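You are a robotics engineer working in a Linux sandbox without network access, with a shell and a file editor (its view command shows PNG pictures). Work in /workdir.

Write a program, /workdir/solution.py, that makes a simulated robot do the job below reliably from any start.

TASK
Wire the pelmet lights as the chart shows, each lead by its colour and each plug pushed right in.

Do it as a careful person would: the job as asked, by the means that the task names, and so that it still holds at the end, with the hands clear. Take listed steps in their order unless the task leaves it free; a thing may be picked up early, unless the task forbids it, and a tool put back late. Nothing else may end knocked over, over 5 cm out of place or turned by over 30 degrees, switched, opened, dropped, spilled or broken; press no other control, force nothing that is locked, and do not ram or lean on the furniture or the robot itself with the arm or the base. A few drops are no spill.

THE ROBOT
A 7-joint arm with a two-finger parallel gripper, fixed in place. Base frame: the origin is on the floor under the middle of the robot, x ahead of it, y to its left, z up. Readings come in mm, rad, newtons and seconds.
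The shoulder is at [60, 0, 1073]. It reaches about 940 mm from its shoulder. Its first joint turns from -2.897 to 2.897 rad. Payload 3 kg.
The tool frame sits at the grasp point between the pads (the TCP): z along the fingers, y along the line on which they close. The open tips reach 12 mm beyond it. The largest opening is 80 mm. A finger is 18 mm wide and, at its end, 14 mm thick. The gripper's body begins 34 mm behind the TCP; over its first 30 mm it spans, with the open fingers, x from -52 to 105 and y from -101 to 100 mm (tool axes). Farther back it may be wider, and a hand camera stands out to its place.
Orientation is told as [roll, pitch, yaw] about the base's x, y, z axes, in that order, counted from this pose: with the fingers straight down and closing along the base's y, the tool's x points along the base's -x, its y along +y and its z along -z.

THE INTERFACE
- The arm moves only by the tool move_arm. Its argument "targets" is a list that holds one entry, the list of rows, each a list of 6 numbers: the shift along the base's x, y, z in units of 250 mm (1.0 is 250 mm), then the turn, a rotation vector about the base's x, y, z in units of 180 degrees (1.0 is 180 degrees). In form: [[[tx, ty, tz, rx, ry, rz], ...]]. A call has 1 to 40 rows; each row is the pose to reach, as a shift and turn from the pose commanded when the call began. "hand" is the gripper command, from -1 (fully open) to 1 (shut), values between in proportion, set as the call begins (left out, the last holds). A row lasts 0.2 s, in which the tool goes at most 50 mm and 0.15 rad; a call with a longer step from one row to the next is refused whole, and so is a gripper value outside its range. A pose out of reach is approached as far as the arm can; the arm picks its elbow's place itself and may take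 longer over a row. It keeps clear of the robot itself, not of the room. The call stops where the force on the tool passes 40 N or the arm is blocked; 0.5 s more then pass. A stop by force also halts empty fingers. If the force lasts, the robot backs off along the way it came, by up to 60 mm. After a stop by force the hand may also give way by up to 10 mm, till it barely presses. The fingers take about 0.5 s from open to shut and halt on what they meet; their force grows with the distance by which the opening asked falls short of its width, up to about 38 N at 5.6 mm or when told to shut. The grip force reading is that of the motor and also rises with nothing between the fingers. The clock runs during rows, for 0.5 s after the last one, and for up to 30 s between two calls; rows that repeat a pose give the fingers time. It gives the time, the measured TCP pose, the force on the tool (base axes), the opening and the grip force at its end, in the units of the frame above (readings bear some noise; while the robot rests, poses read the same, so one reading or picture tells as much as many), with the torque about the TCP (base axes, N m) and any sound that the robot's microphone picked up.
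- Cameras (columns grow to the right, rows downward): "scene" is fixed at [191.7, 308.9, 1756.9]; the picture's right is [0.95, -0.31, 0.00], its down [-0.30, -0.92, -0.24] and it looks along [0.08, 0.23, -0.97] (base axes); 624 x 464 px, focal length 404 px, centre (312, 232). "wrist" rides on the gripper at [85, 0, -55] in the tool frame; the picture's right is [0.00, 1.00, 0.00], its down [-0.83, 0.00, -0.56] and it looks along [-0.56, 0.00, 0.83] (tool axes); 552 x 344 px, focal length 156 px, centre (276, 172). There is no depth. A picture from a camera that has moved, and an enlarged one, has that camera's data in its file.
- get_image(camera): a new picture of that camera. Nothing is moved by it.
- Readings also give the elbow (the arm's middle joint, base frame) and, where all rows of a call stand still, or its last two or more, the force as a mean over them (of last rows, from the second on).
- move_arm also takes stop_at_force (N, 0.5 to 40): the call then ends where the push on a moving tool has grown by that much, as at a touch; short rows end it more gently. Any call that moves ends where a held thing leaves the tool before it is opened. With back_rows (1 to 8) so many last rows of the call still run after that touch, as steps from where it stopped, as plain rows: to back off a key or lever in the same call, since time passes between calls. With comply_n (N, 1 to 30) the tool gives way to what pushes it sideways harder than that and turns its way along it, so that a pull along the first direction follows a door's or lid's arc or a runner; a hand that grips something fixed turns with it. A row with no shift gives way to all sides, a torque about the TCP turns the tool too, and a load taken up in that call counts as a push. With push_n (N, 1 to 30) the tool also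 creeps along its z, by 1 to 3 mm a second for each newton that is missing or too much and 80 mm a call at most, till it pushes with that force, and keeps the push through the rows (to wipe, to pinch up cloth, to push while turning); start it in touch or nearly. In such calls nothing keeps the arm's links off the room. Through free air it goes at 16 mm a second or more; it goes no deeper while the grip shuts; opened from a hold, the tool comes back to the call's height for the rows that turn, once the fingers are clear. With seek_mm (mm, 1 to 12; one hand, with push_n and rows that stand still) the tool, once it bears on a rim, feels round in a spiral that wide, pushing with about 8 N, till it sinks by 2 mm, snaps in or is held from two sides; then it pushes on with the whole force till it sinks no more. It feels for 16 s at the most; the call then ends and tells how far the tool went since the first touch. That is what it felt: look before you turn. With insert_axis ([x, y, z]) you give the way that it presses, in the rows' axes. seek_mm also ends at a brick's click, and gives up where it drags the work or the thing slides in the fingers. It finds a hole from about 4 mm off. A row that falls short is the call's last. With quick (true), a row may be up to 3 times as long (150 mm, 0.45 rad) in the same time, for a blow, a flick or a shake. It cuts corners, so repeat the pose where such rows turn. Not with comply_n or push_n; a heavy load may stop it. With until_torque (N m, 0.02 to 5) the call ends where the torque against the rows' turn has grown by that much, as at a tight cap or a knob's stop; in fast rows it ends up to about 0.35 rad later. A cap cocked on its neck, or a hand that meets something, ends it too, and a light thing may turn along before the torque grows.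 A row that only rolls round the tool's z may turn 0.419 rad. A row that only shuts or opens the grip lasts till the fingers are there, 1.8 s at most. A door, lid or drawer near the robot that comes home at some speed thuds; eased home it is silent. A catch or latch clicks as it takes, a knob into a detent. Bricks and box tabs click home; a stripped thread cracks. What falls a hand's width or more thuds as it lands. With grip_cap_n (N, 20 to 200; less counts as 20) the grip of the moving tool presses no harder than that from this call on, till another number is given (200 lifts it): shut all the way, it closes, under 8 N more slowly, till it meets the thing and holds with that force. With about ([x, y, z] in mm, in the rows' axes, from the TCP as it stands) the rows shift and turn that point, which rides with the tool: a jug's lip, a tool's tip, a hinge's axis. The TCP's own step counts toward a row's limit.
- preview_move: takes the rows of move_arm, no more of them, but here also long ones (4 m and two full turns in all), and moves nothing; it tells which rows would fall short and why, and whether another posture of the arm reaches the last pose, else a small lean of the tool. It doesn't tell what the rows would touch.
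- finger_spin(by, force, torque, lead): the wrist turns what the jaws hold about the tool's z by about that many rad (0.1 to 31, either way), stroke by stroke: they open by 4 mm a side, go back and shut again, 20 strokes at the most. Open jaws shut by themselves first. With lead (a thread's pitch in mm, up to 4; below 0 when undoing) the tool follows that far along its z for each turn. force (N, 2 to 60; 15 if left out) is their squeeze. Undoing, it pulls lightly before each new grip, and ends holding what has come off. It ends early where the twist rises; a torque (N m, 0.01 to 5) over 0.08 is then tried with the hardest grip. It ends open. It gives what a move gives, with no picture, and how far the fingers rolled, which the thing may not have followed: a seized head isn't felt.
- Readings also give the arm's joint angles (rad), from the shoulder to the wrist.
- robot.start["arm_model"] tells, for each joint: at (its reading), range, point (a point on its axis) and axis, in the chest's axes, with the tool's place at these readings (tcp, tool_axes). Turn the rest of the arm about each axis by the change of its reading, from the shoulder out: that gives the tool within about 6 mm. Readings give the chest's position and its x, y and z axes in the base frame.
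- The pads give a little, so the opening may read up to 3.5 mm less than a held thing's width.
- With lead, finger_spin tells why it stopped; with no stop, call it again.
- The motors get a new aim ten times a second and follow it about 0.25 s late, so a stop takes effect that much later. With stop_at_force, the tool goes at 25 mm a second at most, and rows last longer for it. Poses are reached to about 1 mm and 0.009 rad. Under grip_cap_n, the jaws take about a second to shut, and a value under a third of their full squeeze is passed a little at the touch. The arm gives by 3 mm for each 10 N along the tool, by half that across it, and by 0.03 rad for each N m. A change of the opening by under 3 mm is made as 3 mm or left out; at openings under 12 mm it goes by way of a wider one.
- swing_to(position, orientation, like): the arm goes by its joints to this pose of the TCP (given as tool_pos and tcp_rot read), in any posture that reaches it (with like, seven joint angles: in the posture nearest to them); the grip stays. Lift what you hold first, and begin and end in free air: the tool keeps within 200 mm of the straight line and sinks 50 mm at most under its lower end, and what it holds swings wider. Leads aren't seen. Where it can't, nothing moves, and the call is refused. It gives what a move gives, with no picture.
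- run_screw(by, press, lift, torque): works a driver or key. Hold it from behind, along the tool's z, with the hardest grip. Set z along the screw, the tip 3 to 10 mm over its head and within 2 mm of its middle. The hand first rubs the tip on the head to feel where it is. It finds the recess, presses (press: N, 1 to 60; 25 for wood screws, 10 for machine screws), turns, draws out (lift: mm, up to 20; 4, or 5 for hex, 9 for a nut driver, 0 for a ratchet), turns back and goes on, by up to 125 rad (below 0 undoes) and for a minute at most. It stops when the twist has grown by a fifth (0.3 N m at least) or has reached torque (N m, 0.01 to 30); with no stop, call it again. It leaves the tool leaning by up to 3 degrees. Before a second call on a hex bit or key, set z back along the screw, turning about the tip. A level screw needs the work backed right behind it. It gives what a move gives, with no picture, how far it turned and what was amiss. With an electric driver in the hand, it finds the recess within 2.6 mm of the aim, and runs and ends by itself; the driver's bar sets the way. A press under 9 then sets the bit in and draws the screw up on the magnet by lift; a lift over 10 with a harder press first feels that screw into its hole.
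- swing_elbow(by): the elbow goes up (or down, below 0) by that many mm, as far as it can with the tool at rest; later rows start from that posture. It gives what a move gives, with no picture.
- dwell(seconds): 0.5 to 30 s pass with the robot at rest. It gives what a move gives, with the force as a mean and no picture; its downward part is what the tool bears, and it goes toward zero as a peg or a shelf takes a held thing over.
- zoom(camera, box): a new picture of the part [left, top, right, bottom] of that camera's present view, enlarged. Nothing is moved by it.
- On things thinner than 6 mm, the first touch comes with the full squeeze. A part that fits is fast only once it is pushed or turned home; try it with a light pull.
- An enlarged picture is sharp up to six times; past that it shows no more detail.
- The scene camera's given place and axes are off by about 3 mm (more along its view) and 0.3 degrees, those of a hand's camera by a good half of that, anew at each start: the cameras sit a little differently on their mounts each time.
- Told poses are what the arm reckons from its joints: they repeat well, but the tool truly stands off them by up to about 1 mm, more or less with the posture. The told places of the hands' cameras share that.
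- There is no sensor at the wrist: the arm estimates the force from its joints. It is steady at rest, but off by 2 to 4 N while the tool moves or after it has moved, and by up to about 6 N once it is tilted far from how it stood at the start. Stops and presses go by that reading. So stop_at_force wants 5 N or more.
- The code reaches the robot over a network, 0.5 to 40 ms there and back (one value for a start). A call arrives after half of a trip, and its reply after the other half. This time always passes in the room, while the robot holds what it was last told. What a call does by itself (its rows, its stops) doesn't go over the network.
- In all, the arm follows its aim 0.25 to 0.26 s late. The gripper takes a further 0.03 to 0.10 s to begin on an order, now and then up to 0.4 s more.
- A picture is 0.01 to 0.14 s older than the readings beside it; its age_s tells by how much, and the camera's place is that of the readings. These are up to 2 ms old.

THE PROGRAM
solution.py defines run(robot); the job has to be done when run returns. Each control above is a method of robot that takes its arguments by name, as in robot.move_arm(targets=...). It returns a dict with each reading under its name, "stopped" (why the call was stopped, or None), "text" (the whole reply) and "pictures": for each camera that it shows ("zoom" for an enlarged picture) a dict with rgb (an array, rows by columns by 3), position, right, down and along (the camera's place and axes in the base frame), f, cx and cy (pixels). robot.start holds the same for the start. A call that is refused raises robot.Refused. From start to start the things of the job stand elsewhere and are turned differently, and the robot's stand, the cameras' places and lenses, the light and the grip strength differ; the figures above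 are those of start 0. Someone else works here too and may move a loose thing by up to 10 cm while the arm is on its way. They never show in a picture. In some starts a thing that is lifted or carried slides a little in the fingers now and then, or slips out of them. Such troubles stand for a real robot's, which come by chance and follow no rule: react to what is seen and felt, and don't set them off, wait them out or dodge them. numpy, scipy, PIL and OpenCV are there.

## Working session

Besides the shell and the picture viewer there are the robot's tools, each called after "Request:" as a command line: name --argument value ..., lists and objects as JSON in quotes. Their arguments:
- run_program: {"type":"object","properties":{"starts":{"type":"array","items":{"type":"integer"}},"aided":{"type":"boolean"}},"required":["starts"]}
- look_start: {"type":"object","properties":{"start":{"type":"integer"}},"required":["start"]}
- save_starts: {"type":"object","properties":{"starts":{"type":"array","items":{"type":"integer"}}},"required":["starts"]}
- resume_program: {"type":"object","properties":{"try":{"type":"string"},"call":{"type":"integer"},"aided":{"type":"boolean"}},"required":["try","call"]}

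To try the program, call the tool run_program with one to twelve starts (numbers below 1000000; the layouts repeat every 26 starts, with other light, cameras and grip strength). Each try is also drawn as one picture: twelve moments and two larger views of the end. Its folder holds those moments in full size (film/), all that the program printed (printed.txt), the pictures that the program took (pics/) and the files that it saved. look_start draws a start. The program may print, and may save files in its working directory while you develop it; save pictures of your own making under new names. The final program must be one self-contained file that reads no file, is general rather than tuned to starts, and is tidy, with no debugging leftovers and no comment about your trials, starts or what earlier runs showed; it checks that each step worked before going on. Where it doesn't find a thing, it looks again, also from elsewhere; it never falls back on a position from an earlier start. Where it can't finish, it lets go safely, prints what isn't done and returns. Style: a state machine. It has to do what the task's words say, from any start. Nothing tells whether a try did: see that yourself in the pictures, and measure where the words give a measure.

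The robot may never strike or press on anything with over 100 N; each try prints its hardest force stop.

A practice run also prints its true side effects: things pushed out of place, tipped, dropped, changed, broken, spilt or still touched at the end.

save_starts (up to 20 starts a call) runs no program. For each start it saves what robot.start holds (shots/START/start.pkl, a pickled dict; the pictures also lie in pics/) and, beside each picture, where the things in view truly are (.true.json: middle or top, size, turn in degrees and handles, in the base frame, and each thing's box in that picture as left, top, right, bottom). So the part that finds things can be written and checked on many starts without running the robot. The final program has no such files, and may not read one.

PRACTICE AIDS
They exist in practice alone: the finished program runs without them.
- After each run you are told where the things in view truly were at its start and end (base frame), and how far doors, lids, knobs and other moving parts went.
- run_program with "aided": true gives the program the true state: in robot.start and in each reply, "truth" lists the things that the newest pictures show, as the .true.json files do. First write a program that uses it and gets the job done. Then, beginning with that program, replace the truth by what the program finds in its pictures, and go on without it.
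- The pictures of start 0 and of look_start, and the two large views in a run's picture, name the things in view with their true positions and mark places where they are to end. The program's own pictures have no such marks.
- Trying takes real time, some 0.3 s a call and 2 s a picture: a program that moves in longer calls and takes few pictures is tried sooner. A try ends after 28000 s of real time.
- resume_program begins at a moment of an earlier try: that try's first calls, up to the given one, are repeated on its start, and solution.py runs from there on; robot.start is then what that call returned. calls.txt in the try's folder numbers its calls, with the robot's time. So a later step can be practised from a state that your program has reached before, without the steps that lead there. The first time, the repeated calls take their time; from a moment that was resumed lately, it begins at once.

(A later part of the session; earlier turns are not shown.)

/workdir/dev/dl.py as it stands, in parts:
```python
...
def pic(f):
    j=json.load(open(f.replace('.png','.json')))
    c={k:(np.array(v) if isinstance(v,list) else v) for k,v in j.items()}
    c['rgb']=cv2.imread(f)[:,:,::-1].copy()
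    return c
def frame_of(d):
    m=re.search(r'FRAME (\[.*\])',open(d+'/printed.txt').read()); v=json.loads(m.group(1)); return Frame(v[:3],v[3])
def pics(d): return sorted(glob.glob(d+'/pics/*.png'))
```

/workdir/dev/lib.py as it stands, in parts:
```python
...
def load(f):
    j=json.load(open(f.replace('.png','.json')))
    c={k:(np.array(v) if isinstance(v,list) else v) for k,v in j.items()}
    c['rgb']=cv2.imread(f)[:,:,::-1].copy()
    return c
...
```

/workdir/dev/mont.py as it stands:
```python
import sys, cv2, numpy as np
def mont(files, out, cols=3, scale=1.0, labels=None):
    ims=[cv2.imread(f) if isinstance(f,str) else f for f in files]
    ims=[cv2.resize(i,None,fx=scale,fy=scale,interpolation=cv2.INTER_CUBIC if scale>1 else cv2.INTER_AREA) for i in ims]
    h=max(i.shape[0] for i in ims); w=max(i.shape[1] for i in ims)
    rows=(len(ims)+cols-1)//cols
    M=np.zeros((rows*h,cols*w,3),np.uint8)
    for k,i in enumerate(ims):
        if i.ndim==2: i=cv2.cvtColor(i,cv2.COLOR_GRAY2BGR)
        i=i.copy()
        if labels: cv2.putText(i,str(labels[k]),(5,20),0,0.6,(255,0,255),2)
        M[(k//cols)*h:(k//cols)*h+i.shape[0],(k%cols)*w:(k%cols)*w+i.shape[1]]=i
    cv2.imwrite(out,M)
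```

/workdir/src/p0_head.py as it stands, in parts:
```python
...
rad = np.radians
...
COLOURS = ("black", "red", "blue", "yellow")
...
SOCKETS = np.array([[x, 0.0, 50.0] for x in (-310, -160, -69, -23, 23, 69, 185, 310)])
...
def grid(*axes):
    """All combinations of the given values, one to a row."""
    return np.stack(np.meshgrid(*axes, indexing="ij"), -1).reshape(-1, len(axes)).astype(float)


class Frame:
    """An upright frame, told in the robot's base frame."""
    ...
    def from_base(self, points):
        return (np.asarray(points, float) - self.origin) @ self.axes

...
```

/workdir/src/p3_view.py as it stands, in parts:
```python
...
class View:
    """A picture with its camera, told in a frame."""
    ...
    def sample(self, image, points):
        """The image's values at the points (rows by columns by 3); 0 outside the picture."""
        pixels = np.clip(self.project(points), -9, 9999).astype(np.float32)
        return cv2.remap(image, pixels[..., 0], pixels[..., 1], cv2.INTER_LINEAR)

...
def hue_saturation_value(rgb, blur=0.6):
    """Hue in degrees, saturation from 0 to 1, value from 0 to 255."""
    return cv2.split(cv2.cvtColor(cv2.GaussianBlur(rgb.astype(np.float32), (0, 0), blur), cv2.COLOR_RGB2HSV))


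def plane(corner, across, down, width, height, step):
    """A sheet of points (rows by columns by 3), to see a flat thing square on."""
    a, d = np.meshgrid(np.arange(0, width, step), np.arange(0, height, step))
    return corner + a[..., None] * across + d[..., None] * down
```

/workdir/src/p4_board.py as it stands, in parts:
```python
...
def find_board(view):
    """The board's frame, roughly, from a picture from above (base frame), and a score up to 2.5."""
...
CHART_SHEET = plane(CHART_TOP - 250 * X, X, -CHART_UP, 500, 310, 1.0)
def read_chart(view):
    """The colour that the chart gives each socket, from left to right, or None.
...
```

```bash
cd /workdir && cat src/p3_view.py src/p4_board.py dev/dl.py dev/x1.py dev/t_chart.py
```

```text
# ----------------------------------------------------------------------------------------- pictures

class View:
    """A picture with its camera, told in a frame."""

    def __init__(self, picture, frame):
        self.rgb = np.ascontiguousarray(picture["rgb"])
        self.at = frame.from_base(picture["position"])
        self.axes = np.array([picture["right"], picture["down"], picture["along"]]) @ frame.axes
        self.focal, self.centre = picture["f"], np.array([picture["cx"], picture["cy"]]) - 0.5

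    def project(self, points):
        local = (points - self.at) @ self.axes.T
        return self.centre + self.focal * local[..., :2] / np.maximum(local[..., 2:], 1e-3)

    def rays(self, pixels):
        flat = (np.asarray(pixels, float) - self.centre) / self.focal
        return unit(flat @ self.axes[:2] + self.axes[2])

    def on_plane(self, pixels, axis, level):
        """Where the pixels' rays meet the plane on which coordinate `axis` is `level`."""
        rays = self.rays(pixels)
        return self.at + rays * ((level - self.at[axis]) / rays[..., axis])[..., None]

    def sample(self, image, points):
        """The image's values at the points (rows by columns by 3); 0 outside the picture."""
        pixels = np.clip(self.project(points), -9, 9999).astype(np.float32)
        return cv2.remap(image, pixels[..., 0], pixels[..., 1], cv2.INTER_LINEAR)

    def box_around(self, points):
        """The part of the picture that holds the points, in the picture's shape, for enlarging."""
        size = np.array(self.rgb.shape[1::-1], float)
        pixels = np.clip(self.project(points) + 0.5, 0, size)
        low, high = pixels.min(0), pixels.max(0)
        half = size / 2 * np.clip(((high - low) / size).max(), 1 / 6, 1)
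        middle = np.clip((low + high) / 2, half, size - half)
        return [float(v) for v in np.r_[middle - half, middle + half]]


def hue_saturation_value(rgb, blur=0.6):
    """Hue in degrees, saturation from 0 to 1, value from 0 to 255."""
    return cv2.split(cv2.cvtColor(cv2.GaussianBlur(rgb.astype(np.float32), (0, 0), blur), cv2.COLOR_RGB2HSV))


def plane(corner, across, down, width, height, step):
    """A sheet of points (rows by columns by 3), to see a flat thing square on."""
    a, d = np.meshgrid(np.arange(0, width, step), np.arange(0, height, step))
    return corner + a[..., None] * across + d[..., None] * down


# ------------------------------------------------------------------------- the board and its chart

def board_pattern():
    """Places on and around the board: what shows there, and how much that speaks for the board."""
    on = np.concatenate([np.linspace(a + 10, b - 10, 2 + (b - a) // 35) for a, b in MODULES])
    gaps = [-365, -263, -114, 112, 138, 232, 262, 365]
    bare = np.r_[-385, -360, -260:141:40, 247, 360, 385]
    return (("white", 1.0, np.r_[grid(on, [10, 28], [101]), grid(on, [0], [40])]),
            ("white", -1.0, np.r_[grid(gaps, [30], [101]), grid(on, [-14], [20])]),
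            ("wood", 1.0, np.r_[grid(bare, [38], [120, 150]), grid(bare, [46], [165])]),
            ("wood", -0.5, np.r_[grid([-412, 412], [38], [120, 150]), grid(bare[3:-4], [70], [178])]),
            ("green", 0.5, grid(bare, [-60], [0])))


def find_board(view):
    """The board's frame, roughly, from a picture from above (base frame), and a score up to 2.5."""
    hue, saturation, value = hue_saturation_value(view.rgb)
    masks = {"white": (saturation < 0.18) & (value > 105),
             "wood": (hue > 20) & (hue < 49) & (saturation > 0.43) & (value > 40),
             "green": (hue > 90) & (hue < 180) & (saturation > 0.16)}
    if not masks["wood"].any():
        return Frame(), 0.0
    soft = {name: cv2.GaussianBlur(mask.astype(np.float32), (0, 0), 1.5) for name, mask in masks.items()}
    pattern = board_pattern()

    def score(origins, yaw):
        origins = np.c_[origins, np.full(len(origins), BENCH_HEIGHT)][:, None]
        return sum(weight * view.sample(soft[name], origins + Frame(yaw=yaw).to_base(points)).mean(1)
                   for name, weight, points in pattern)

    wood = view.on_plane(np.argwhere(masks["wood"])[:, ::-1], 2, BENCH_HEIGHT + 135)
    wood = 12 * np.unique(np.round(wood[:, :2] / 12), axis=0)
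    guesses = []
    for yaw in rad(np.arange(-180, 180, 3)):
        origins = wood - 38 * towards(yaw + FACING)[:2]
        scores = score(origins, yaw)
        guesses.append((scores.max(), *origins[scores.argmax()], 300 * yaw))
    simplex = max(guesses)[1:] + np.r_[np.zeros((1, 3)), 6 * np.eye(3)]
    best = minimize(lambda v: -score(v[None, :2], v[2] / 300)[0], simplex[0], method="Nelder-Mead",
                    options={"initial_simplex": simplex, "xatol": 0.2})
    return Frame([*best.x[:2], BENCH_HEIGHT], best.x[2] / 300), -best.fun


def grey(view):
    return view.rgb.astype(np.float32).mean(2)


def hole_contrast(view, points):
    """How much each point of the faces looks like a dark hole with white all round it."""
    image = grey(view)
    ring = np.min([view.sample(image, points + 7.5 * (np.cos(a) * X + np.sin(a) * Z))
                   for a in rad(np.arange(0, 360, 45))], 0)
    return np.maximum(ring - view.sample(image, points), 0) / (ring + 30)


def find_hole(view, guess, reach=4.0):
    """The middle of the hole near the guess, in the plane of the faces; None if it doesn't show."""
    near = plane(guess - reach * (X + Z), X, Z, 2 * reach, 2 * reach, 0.5)
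    contrast = hole_contrast(view, near)
    if contrast.max() < 0.25:
        return None
    middle = near[contrast > 0.8 * contrast.max()].mean(0)
    for _ in range(2):
        patch = plane(middle - 6.5 * (X + Z), X, Z, 13.1, 13.1, 0.25)
        shade = view.sample(grey(view), patch)
        dark = np.clip((0.8 * np.percentile(shade, 75) - shade) / np.percentile(shade, 75), 0, 0.4)
        dark *= np.linalg.norm(patch - middle, axis=2) < 6.5
        if not 12 < dark.sum() / 0.4 / 16 < 70:
            return None
        middle = (patch * dark[..., None]).sum((0, 1)) / dark.sum()
    return middle


def locate_sockets(views):
    """The shift and turn that bring the frame onto the sockets seen in the views, or None."""
    def sockets(v):
        return v[..., None, :3] + SOCKETS + v[..., None, 3:] * SOCKETS[:, :1] * Y

    guesses = grid(np.arange(-20, 21, 2.5), np.arange(-20, 21, 2.5), np.arange(-15, 16, 2.5), rad([-1, -0.5, 0, 0.5, 1]))
    guess = guesses[sum(hole_contrast(view, sockets(guesses)).sum(1) for view in views).argmax()]
    sights = [(view, k, find_hole(view, point)) for view in views for k, point in enumerate(sockets(guess))]
    sights = [(view.at, k, unit(hole - view.at)) for view, k, hole in sights if hole is not None]
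    if len({k for _, k, _ in sights}) < len(SOCKETS) or len(sights) < len(SOCKETS) + 4:
        return None
    fit = least_squares(lambda v: np.concatenate([np.cross(sockets(v)[k] - eye, ray) for eye, k, ray in sights]),
                        guess, loss="soft_l1")
    return (fit.x[:3], fit.x[3]) if np.abs(fit.fun).max() < 3 else None


CHART_UP = unit(CHART_TOP - CHART_FOOT)
CHART_SHEET = plane(CHART_TOP - 250 * X, X, -CHART_UP, 500, 310, 1.0)


def read_chart(view):
    """The colour that the chart gives each socket, from left to right, or None.

    The chart draws the sockets in one row, spaced as on the board, each as a dot in its lead's colour.
    """
    sheet = view.sample(view.rgb, CHART_SHEET)
    hue, saturation, value = hue_saturation_value(sheet)
    paper = cv2.dilate(value, np.ones((21, 21)))
    tinted = (saturation > 0.4) & (value > 0.3 * paper)
    inks = {"black": (value < 0.5 * paper) & ~tinted, "red": tinted & ((hue < 20) | (hue > 335)),
            "blue": tinted & (hue > 195) & (hue < 250), "yellow": tinted & (hue > 30) & (hue < 65)}
    dots = []
    for colour, ink in inks.items():
        depth = cv2.GaussianBlur(cv2.distanceTransform(ink.astype(np.uint8), cv2.DIST_L2, 5), (0, 0), 1)
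        count, labels, _, middles = cv2.connectedComponentsWithStats((depth > 3.6).astype(np.uint8))
        dots += [(*middles[n], colour) for n in range(1, count) if depth[labels == n].max() < 9]
    for _, level, _ in dots:
        row = sorted(dot for dot in dots if abs(dot[1] - level) < 10)
        colours = [dot[2] for dot in row]
        if sorted(colours) == sorted(2 * COLOURS):
            places = [dot[0] for dot in row]
            if np.abs(np.polyval(np.polyfit(SOCKETS[:, 0], places, 1), SOCKETS[:, 0]) - places).max() < 6:
                return colours
    return None

import sys,json,glob,pickle,time,re,os
sys.path.insert(0,'/workdir/dev')
from mont import mont
exec(''.join(open(f).read() for f in sorted(glob.glob('/workdir/src/p[0-9]*.py'))))
def pic(f):
    j=json.load(open(f.replace('.png','.json')))
    c={k:(np.array(v) if isinstance(v,list) else v) for k,v in j.items()}
    c['rgb']=cv2.imread(f)[:,:,::-1].copy()
    return c
def frame_of(d):
    m=re.search(r'FRAME (\[.*\])',open(d+'/printed.txt').read()); v=json.loads(m.group(1)); return Frame(v[:3],v[3])
def pics(d): return sorted(glob.glob(d+'/pics/*.png'))
def run(robot):
    import time,json
    t0=time.time()
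    arm=Arm(robot)
    F,s=find_board(View(robot.start['pictures']['scene'],Frame()))
    if s<1.8:
        p=arm.pose; b=arm.kinematics.bearing(p.at)+0.8
        arm.go(p.at_height(1250),Pose(arm.kinematics.shoulder*[1,1,0]+380*towards(b)+1250*Z,p.heading+0.8))
        F,s=find_board(arm.look(camera='scene'))
    print('board',F.origin,F.yaw,s)
    arm.frame=F
    print(read_chart(arm.look(CHART_SHEET[::100,::124].reshape(-1,3),'scene')))
    views=[]
    for x in (-120,120):
        arm.travel(Pose(np.array([x,-170,140.]),FACING,rad(20)),height=140); views.append(arm.look())
    r=locate_sockets(views); print(r)
    arm.frame=F.moved(*r); print('FRAME',json.dumps([*arm.frame.origin,arm.frame.yaw]))
    arm.travel(Pose(np.array([0,-150,420.]),FACING,rad(25)))
    print(read_chart(arm.look(CHART_SHEET[::100,::124].reshape(-1,3))))
    for x in (180,-180):
        arm.travel(Pose(np.array([x,-122,290.]),FACING,rad(-15)))
        arm.look(grid([x-290,x+290],[-335,30],[0]))
    arm.look(grid([-450,0],[-335,30],[0]),'scene')
    print(arm.reading['time'],time.time()-t0)
import pickle,time,json,sys
sys.path.insert(0,'dev')
from mont import mont
exec(''.join(open(f'src/{n}.py').read() for n in ('p0_head','p1_room','p2_arm','p3_view','p4_board')))
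ims=[]
for i in range(26):
    st=pickle.load(open(f'shots/{i}/start.pkl','rb'))
    F,s=find_board(View(st['pictures']['scene'],Frame()))
    v=View(st['pictures']['scene'],F)
    print(i,np.round(F.origin),round(np.degrees(F.yaw),1),round(s,2),read_chart(v))
    ims.append(v.sample(v.rgb,CHART_SHEET)[:,:,::-1])
mont(ims[:8],'dev/m0.png',4)
```

View /workdir/start0/pics/000_scene.png

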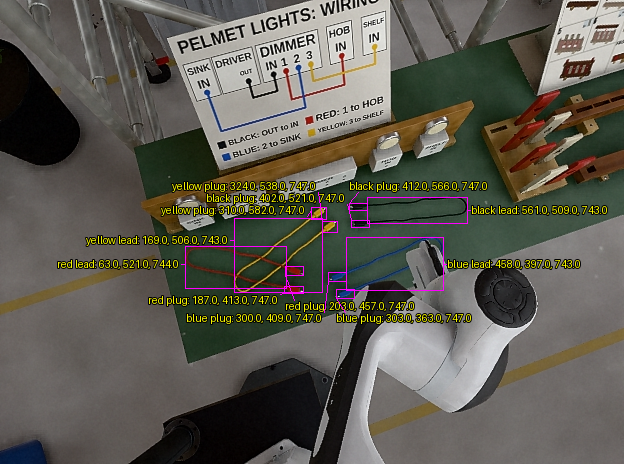

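```bash
cd /workdir && cat dev/mont.py && ls runs runs/009_start12/pics && cat > dev/a1.py <<'E'
exec(open('/workdir/dev/dl.py').read())
fs=[]
for s in (12,24,7):
    d=f'runs/009_start{s}'
    z=[f for f in pics(d) if 'zoom' in f]
    fs+=z[2:4]
mont([cv2.imread(f) for f in fs],'dev/m0.png',2,1.5)
E
python3 dev/a1.py; cat shots/0/pics/*scene.true.json | head -60
```

```text
import sys, cv2, numpy as np
def mont(files, out, cols=3, scale=1.0, labels=None):
    ims=[cv2.imread(f) if isinstance(f,str) else f for f in files]
    ims=[cv2.resize(i,None,fx=scale,fy=scale,interpolation=cv2.INTER_CUBIC if scale>1 else cv2.INTER_AREA) for i in ims]
    h=max(i.shape[0] for i in ims); w=max(i.shape[1] for i in ims)
    rows=(len(ims)+cols-1)//cols
    M=np.zeros((rows*h,cols*w,3),np.uint8)
    for k,i in enumerate(ims):
        if i.ndim==2: i=cv2.cvtColor(i,cv2.COLOR_GRAY2BGR)
        i=i.copy()
        if labels: cv2.putText(i,str(labels[k]),(5,20),0,0.6,(255,0,255),2)
        M[(k//cols)*h:(k//cols)*h+i.shape[0],(k%cols)*w:(k%cols)*w+i.shape[1]]=i
    cv2.imwrite(out,M)
runs:
004_start12
005_start4
006_start4
007_start4
008_start4
009_start12
009_start24
009_start25
009_start3
009_start7
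009_start8

runs/009_start12/pics:
000_scene.json
000_scene.png
000_wrist.json
000_wrist.png
001_zoom.json
001_zoom.png
004_wrist.json
004_wrist.png
006_wrist.json
006_wrist.png
009_zoom.json
009_zoom.png
011_zoom.json
011_zoom.png
014_zoom.json
014_zoom.png
015_zoom.json
015_zoom.png
{"time_s": 0.0, "things": [{"name": "black lead", "centre": [561.0, 509.0, 743.0], "corners": [[433.0, 561.0, 747.0], [423.0, 516.0, 747.0], [676.0, 465.0, 742.0], [682.0, 498.0, 742.0]], "top_z": 747.0, "box": [367, 197, 467, 223]}, {"name": "black plug", "centre": [402.0, 521.0, 747.0], "size": [14.0, 14.0, 48.0], "yaw": -76.0, "tilt": 90, "foot_top_z": [740.0, 754.0], "box": [351, 220, 369, 227]}, {"name": "black plug", "centre": [412.0, 566.0, 747.0], "size": [14.0, 14.0, 48.0], "yaw": 79.0, "tilt": 90, "foot_top_z": [740.0, 754.0], "box": [349, 203, 367, 210]}, {"name": "red lead", "centre": [63.0, 521.0, 744.0], "corners": [[-30.0, 595.0, 742.0], [-50.0, 570.0, 742.0], [168.0, 424.0, 747.0], [186.0, 470.0, 747.0]], "top_z": 748.0, "box": [185, 246, 286, 288]}, {"name": "red plug", "centre": [187.0, 413.0, 747.0], "size": [14.0, 14.0, 48.0], "yaw": 171.0, "tilt": 90, "foot_top_z": [740.0, 754.0], "box": [284, 286, 303, 293]}, {"name": "red plug", "centre": [203.0, 457.0, 747.0], "size": [14.0, 14.0, 48.0], "yaw": -40.0, "tilt": 89, "foot_top_z": [740.0, 755.0], "box": [285, 266, 303, 275]}, {"name": "blue lead", "centre": [458.0, 397.0, 743.0], "corners": [[576.0, 420.0, 742.0], [321.0, 411.0, 747.0], [325.0, 365.0, 747.0], [576.0, 386.0, 742.0]], "top_z": 747.0, "box": [346, 237, 443, 290]}, {"name": "blue plug", "centre": [303.0, 363.0, 747.0], "size": [14.0, 14.0, 48.0], "yaw": -95.0, "tilt": 90, "foot_top_z": [740.0, 754.0], "box": [336, 289, 354, 298]}, {"name": "blue plug", "centre":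 [300.0, 409.0, 747.0], "size": [14.0, 14.0, 48.0], "yaw": -80.0, "tilt": 90, "foot_top_z": [740.0, 754.0], "box": [328, 272, 346, 281]}, {"name": "yellow lead", "centre": [169.0, 506.0, 743.0], "corners": [[289.0, 575.0, 747.0], [53.0, 483.0, 742.0], [66.0, 448.0, 745.0], [303.0, 531.0, 747.0]], "top_z": 747.0, "box": [234, 218, 322, 292]}, {"name": "yellow plug", "centre": [324.0, 538.0, 747.0], "size": [14.0, 14.0, 48.0], "yaw": 108.0, "tilt": 90, "foot_top_z": [740.0, 754.0], "box": [322, 221, 337, 232]}, {"name": "yellow plug", "centre": [310.0, 582.0, 747.0], "size": [14.0, 14.0, 48.0], "yaw": 115.0, "tilt": 90, "foot_top_z": [740.0, 754.0], "box": [311, 207, 326, 219]}]}
```

View /workdir/dev/m0.png

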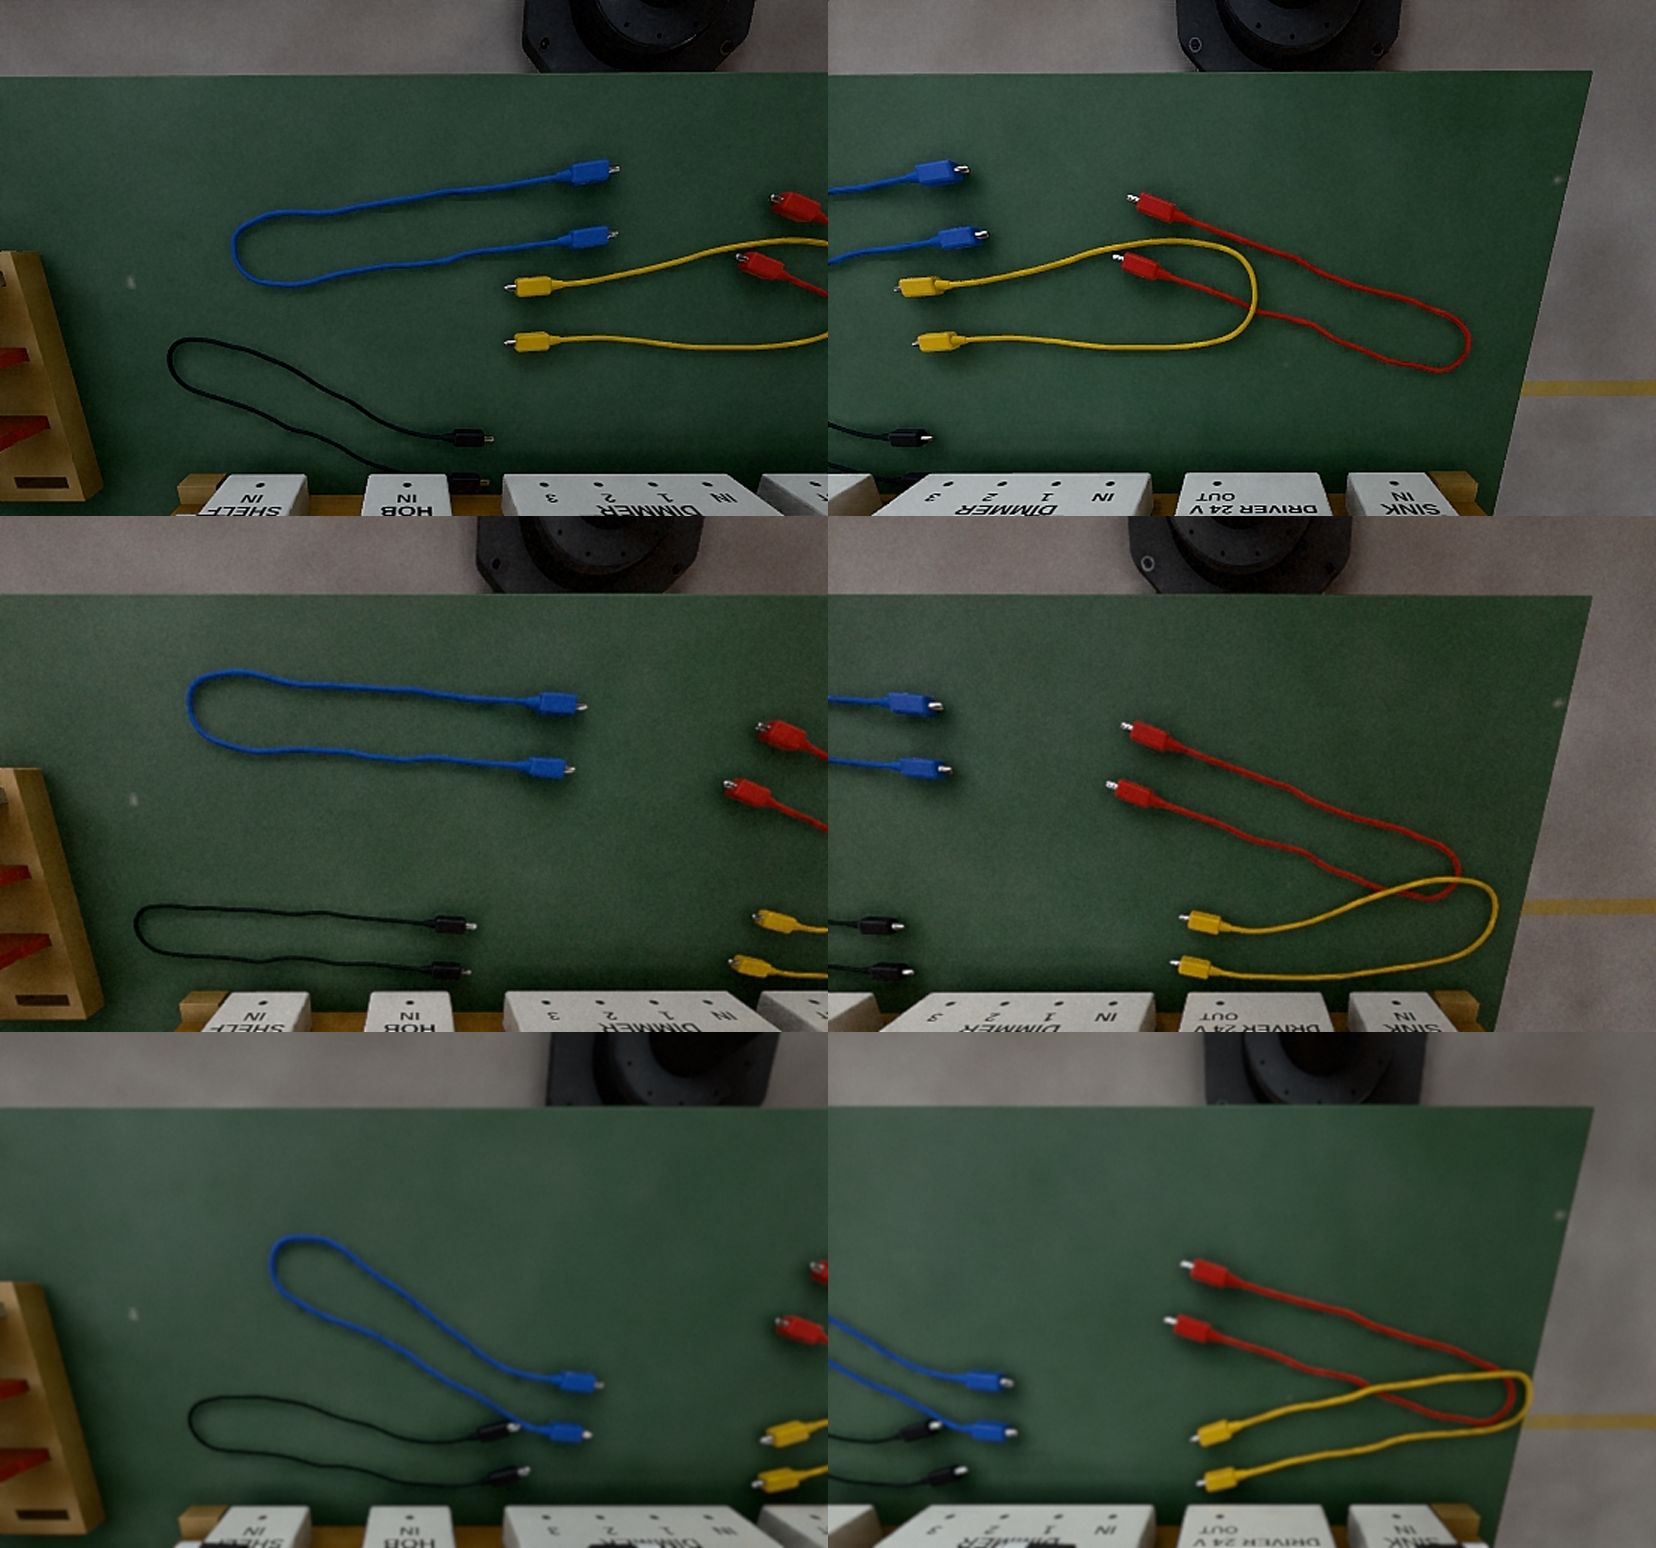

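```bash
cd /workdir && python3 - <<'E'
import re
s=open('src/p4_board.py').read()
i=s.index('def read_chart')
s=s[:i]+'''def read_chart(view):
    """The colour that the chart gives each socket, from left to right, or None.

    The chart draws the sockets in one row, spaced as on the board, each as a dot in its lead's colour.
    """
    hue, saturation, value = hue_saturation_value(view.sample(view.rgb, CHART_SHEET))
    paper = cv2.dilate(value, np.ones((21, 21)))
    tinted = (saturation > 0.35) & (value > 0.3 * paper)
    inks = {"black": (value < 0.55 * paper) & ~tinted, "red": tinted & ((hue < 20) | (hue > 335)),
            "blue": tinted & (hue > 195) & (hue < 250), "yellow": tinted & (hue > 30) & (hue < 65)}
    ink = np.stack([inks[colour] for colour in COLOURS], -1).astype(np.float32)
    dots = cv2.GaussianBlur(ink, (0, 0), 3) - cv2.GaussianBlur(ink, (0, 0), 7)
    rows = grid(np.arange(225, 276), np.arange(60, 200), np.arange(0.5, 0.65, 0.004))
    columns = np.round(rows[:, :1] + rows[:, 2:] * SOCKETS[:, 0]).astype(int)
    found = cv2.dilate(dots, np.ones((5, 3)))[rows[:, 1:2].astype(int), columns]
    best = found[np.log(np.maximum(found.max(2), 0.01)).sum(1).argmax()]
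    colours = [COLOURS[n] for n in best.argmax(1)]
    return colours if best.max(1).min() > 0.15 and sorted(colours) == sorted(2 * COLOURS) else None
'''
open('src/p4_board.py','w').write(s)
E
cat > dev/t_chart.py <<'E'
exec(open('/workdir/dev/dl.py').read())
good='blue black black red blue yellow red yellow'.split()
for i in range(26):
    st=pickle.load(open(f'shots/{i}/start.pkl','rb'))
    F,s=find_board(View(st['pictures']['scene'],Frame()))
    v=View(st['pictures']['scene'],F)
    t=time.time(); r=read_chart(v)
    print(i,round(s,2),r==good or r,round(time.time()-t,2))
for s in (12,24,7,8,3,25):
    d=f'runs/009_start{s}'; F=frame_of(d)
    z=[f for f in pics(d) if 'zoom' in f]
    print(s,[(lambda r:r==good or r)(read_chart(View(pic(f),F))) for f in z[:2]])
E
python3 dev/t_chart.py
```

```text
0 2.29 True 0.22
1 2.36 True 0.16
2 2.4 True 0.2
3 2.32 True 0.17
4 2.29 True 0.2
5 2.37 True 0.16
6 2.33 True 0.23
7 2.19 True 0.16
8 1.48 None 0.17
9 2.25 True 0.16
10 2.34 True 0.22
11 2.23 True 0.17
12 2.37 True 0.17
13 2.31 True 0.16
14 2.25 True 0.2
15 2.18 True 0.16
16 2.34 True 0.19
17 2.36 True 0.16
18 2.37 True 0.22
19 2.24 True 0.15
20 2.25 True 0.2
21 2.17 True 0.17
22 2.07 True 0.2
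23 2.19 True 0.15
24 2.29 True 0.18
25 1.88 True 0.14
12 [True, True]
24 [True, True]
7 [True, True]
8 [True, True]
3 [True, True]
25 [True, True]
```

```bash
cd /workdir && ls runs/008_start4/pics | grep png; cat runs/008_start4/calls.txt | cut -c1-200; cat > dev/a1.py <<'E'
exec(open('/workdir/dev/dl.py').read())
fs=pics('runs/008_start4')[2:]
mont([cv2.imread(f) for f in fs][:12],'dev/m0.png',3,1.0,labels=[os.path.basename(f) for f in fs])
E
python3 dev/a1.py
```

```text
000_scene.png
000_wrist.png
004_wrist.png
005_zoom.png
008_wrist.png
009_zoom.png
011_zoom.png
014_zoom.png
015_scene.png
017_wrist.png
018_zoom.png
019_scene.png
021_zoom.png
024_zoom.png
025_zoom.png
028_zoom.png
031_wrist.png
032_zoom.png
035_scene.png
036_zoom.png
1 3.3 s move_arm
2 6.5 s move_arm
3 6.5 s get_image
4 6.5 s zoom
5 7.6 s move_arm
6 9.4 s move_arm
7 9.4 s get_image
8 9.4 s zoom
9 10.7 s move_arm
10 10.8 s zoom
11 12.7 s move_arm
12 12.7 s zoom
13 12.7 s get_image
14 15.7 s move_arm
15 15.7 s get_image
16 15.7 s zoom
17 15.8 s get_image
18 17.3 s move_arm
19 17.3 s zoom
20 20.8 s move_arm
21 20.9 s zoom
22 20.9 s zoom
23 29.1 s move_arm
24 29.1 s zoom
25 30.5 s move_arm
26 32.0 s move_arm
27 32.0 s get_image
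28 32.1 s zoom
29 35.0 s move_arm
30 35.0 s get_image
31 35.0 s zoom
```

View /workdir/dev/m0.png

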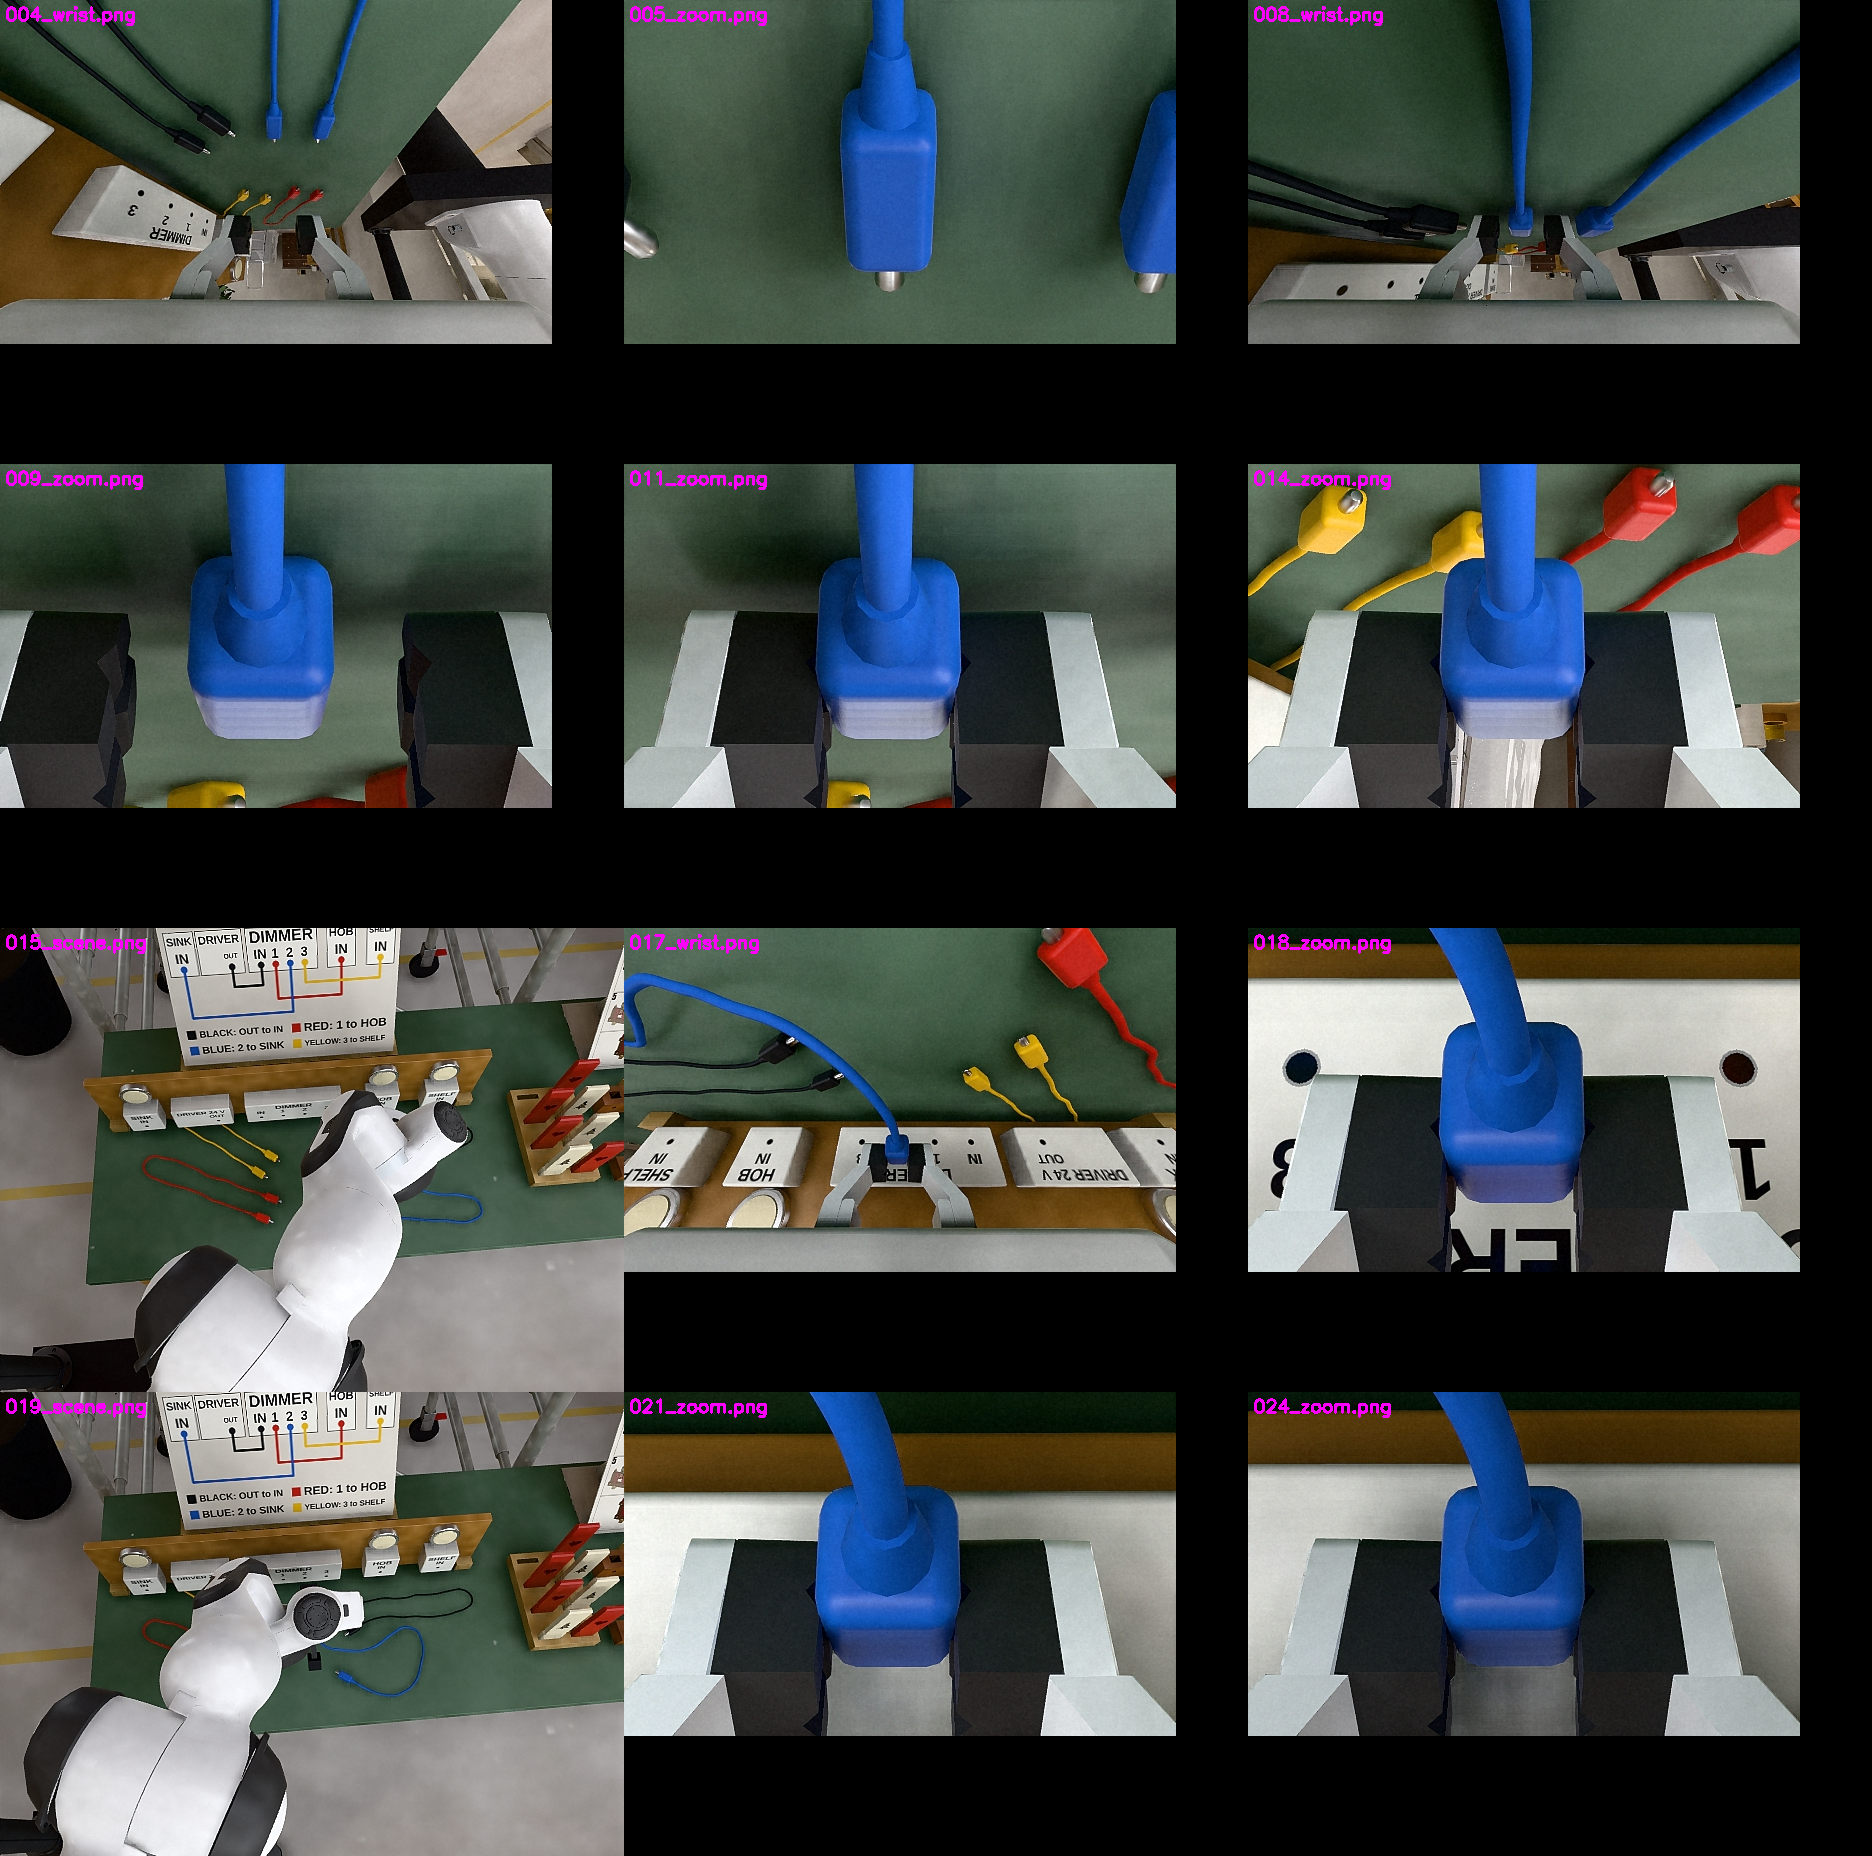

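```bash
cd /workdir && cat dev/trueboards.json | head -c 300; echo; cat > dev/a1.py <<'E'
exec(open('/workdir/dev/dl.py').read())
tb=json.load(open('dev/trueboards.json'))
ims=[]
for i in range(26):
    b=tb[str(i)] if isinstance(tb,dict) else tb[i]
    F=Frame([b[0],b[1],740],rad(b[2]))
    st=pickle.load(open(f'shots/{i}/start.pkl','rb'))
    v=View(st['pictures']['scene'],F)
    P=plane(np.array([-480,60,3.]),X,-Y,1000,420,2.2)
    im=np.clip(v.sample(v.rgb,P)[:,:,::-1].astype(float)*1.3,0,255).astype(np.uint8)
    T=json.load(open(glob.glob(f'shots/{i}/pics/*scene.true.json')[0]))['things']
    o=[]
    for t in T:
        if t['name'] in('black lead','yellow lead'):
            c=F.from_base(np.array(t['corners'])); o.append((t['name'][:3],np.round(c[:,1]).astype(int).tolist()))
    print(i,o,np.round(F.from_base(np.array(st['chest position'])+st['arm_model']['point'][0])).astype(int))
    ims.append(im)
mont(ims,'dev/m0.png',4,1,labels=list(range(26)))
E
python3 dev/a1.py
```

```text
{"0": [325.0, 634.0, 0], "1": [607.4047250392445, 359.9173516239525, 315], "2": [325.0, 634.0, 0], "3": [684.0000000000001, 324.9999999999999, 270], "4": [325.0, 634.0, 0], "5": [325.0, 584.0, 0], "6": [375.0, 584.0, 0], "7": [325.0, 634.0, 0], "8": [325.0, 584.0, 0], "9": [325.0, 634.0, 0], "10": [
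0 [('bla', [-73, -118, -169, -136]), ('yel', [-59, -151, -186, -103])] [-265 -634  333]
1 [('bla', [-46, -84, -130, -79]), ('yel', [-81, -99, -134, -128])] [-132 -642  333]
2 [('bla', [-58, -103, -160, -128]), ('yel', [-113, -145, -179, -158])] [-265 -634  333]
3 [('bla', [-91, -69, -109, -125]), ('yel', [-88, -121, -150, -104])] [ 325 -624  333]
4 [('bla', [-41, -60, -101, -71]), ('yel', [97, 68, -94, -59])] [-265 -634  333]
5 [('bla', [26, -51, -95, -6]), ('yel', [-63, -163, -195, -105])] [-265 -584  333]
6 [('bla', [-35, -88, -120, -90]), ('yel', [-55, -86, -124, -101])] [-315 -584  333]
7 [('bla', [-12, -57, -88, -55]), ('yel', [-20, -78, -111, -67])] [-265 -634  333]
8 [('bla', [38, -31, -75, 6]), ('yel', [-91, -269, -291, -114])] [-265 -584  333]
9 [('bla', [11, -34, -88, -55]), ('yel', [-30, -166, -195, -67])] [-265 -634  333]
10 [('bla', [-95, -137, -226, -195]), ('yel', [-104, -147, -184, -149])] [-265 -634  333]
11 [('bla', [-38, -81, -162, -130]), ('yel', [-63, -119, -152, -103])] [-267 -592  333]
12 [('bla', [21, -25, -114, -87]), ('yel', [-116, -128, -179, -161])] [-215 -684  333]
13 [('bla', [-21, -65, -139, -106]), ('yel', [-62, -90, -125, -108])] [-265 -634  333]
14 [('bla', [-4, -30, -76, -56]), ('yel', [-9, -84, -120, -55])] [  17 -691  333]
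15 [('bla', [-104, -149, -196, -164]), ('yel', [-66, -176, -209, -108])] [-133 -642  333]
16 [('bla', [-110, -153, -250, -219]), ('yel', [-30, -139, -172, -72])] [-265 -584  333]
17 [('bla', [-43, -88, -125, -91]), ('yel', [-119, -175, -181, -135])] [-265 -634  333]
18 [('bla', [-44, -53, -95, -74]), ('yel', [-55, -214, -242, -89])] [-265 -634  333]
19 [('bla', [-36, -62, -232, -205]), ('yel', [44, 12, -68, -24])] [-315 -584  333]
20 [('bla', [5, -37, -146, -115]), ('yel', [2, -53, -71, -26])] [-215 -684  333]
21 [('bla', [-37, -72, -224, -196]), ('yel', [22, -14, -95, -51])] [-215 -684  333]
22 [('bla', [-76, -123, -132, -98]), ('yel', [-42, -180, -210, -82])] [-133 -642  333]
23 [('bla', [5, -34, -164, -135]), ('yel', [0, -37, -71, -25])] [-233 -592  333]
24 [('bla', [-10, -57, -67, -33]), ('yel', [-9, -40, -89, -53])] [-133 -642  333]
25 [('bla', [-92, -137, -170, -137]), ('yel', [81, 55, -97, -59])] [-265 -534  333]
```

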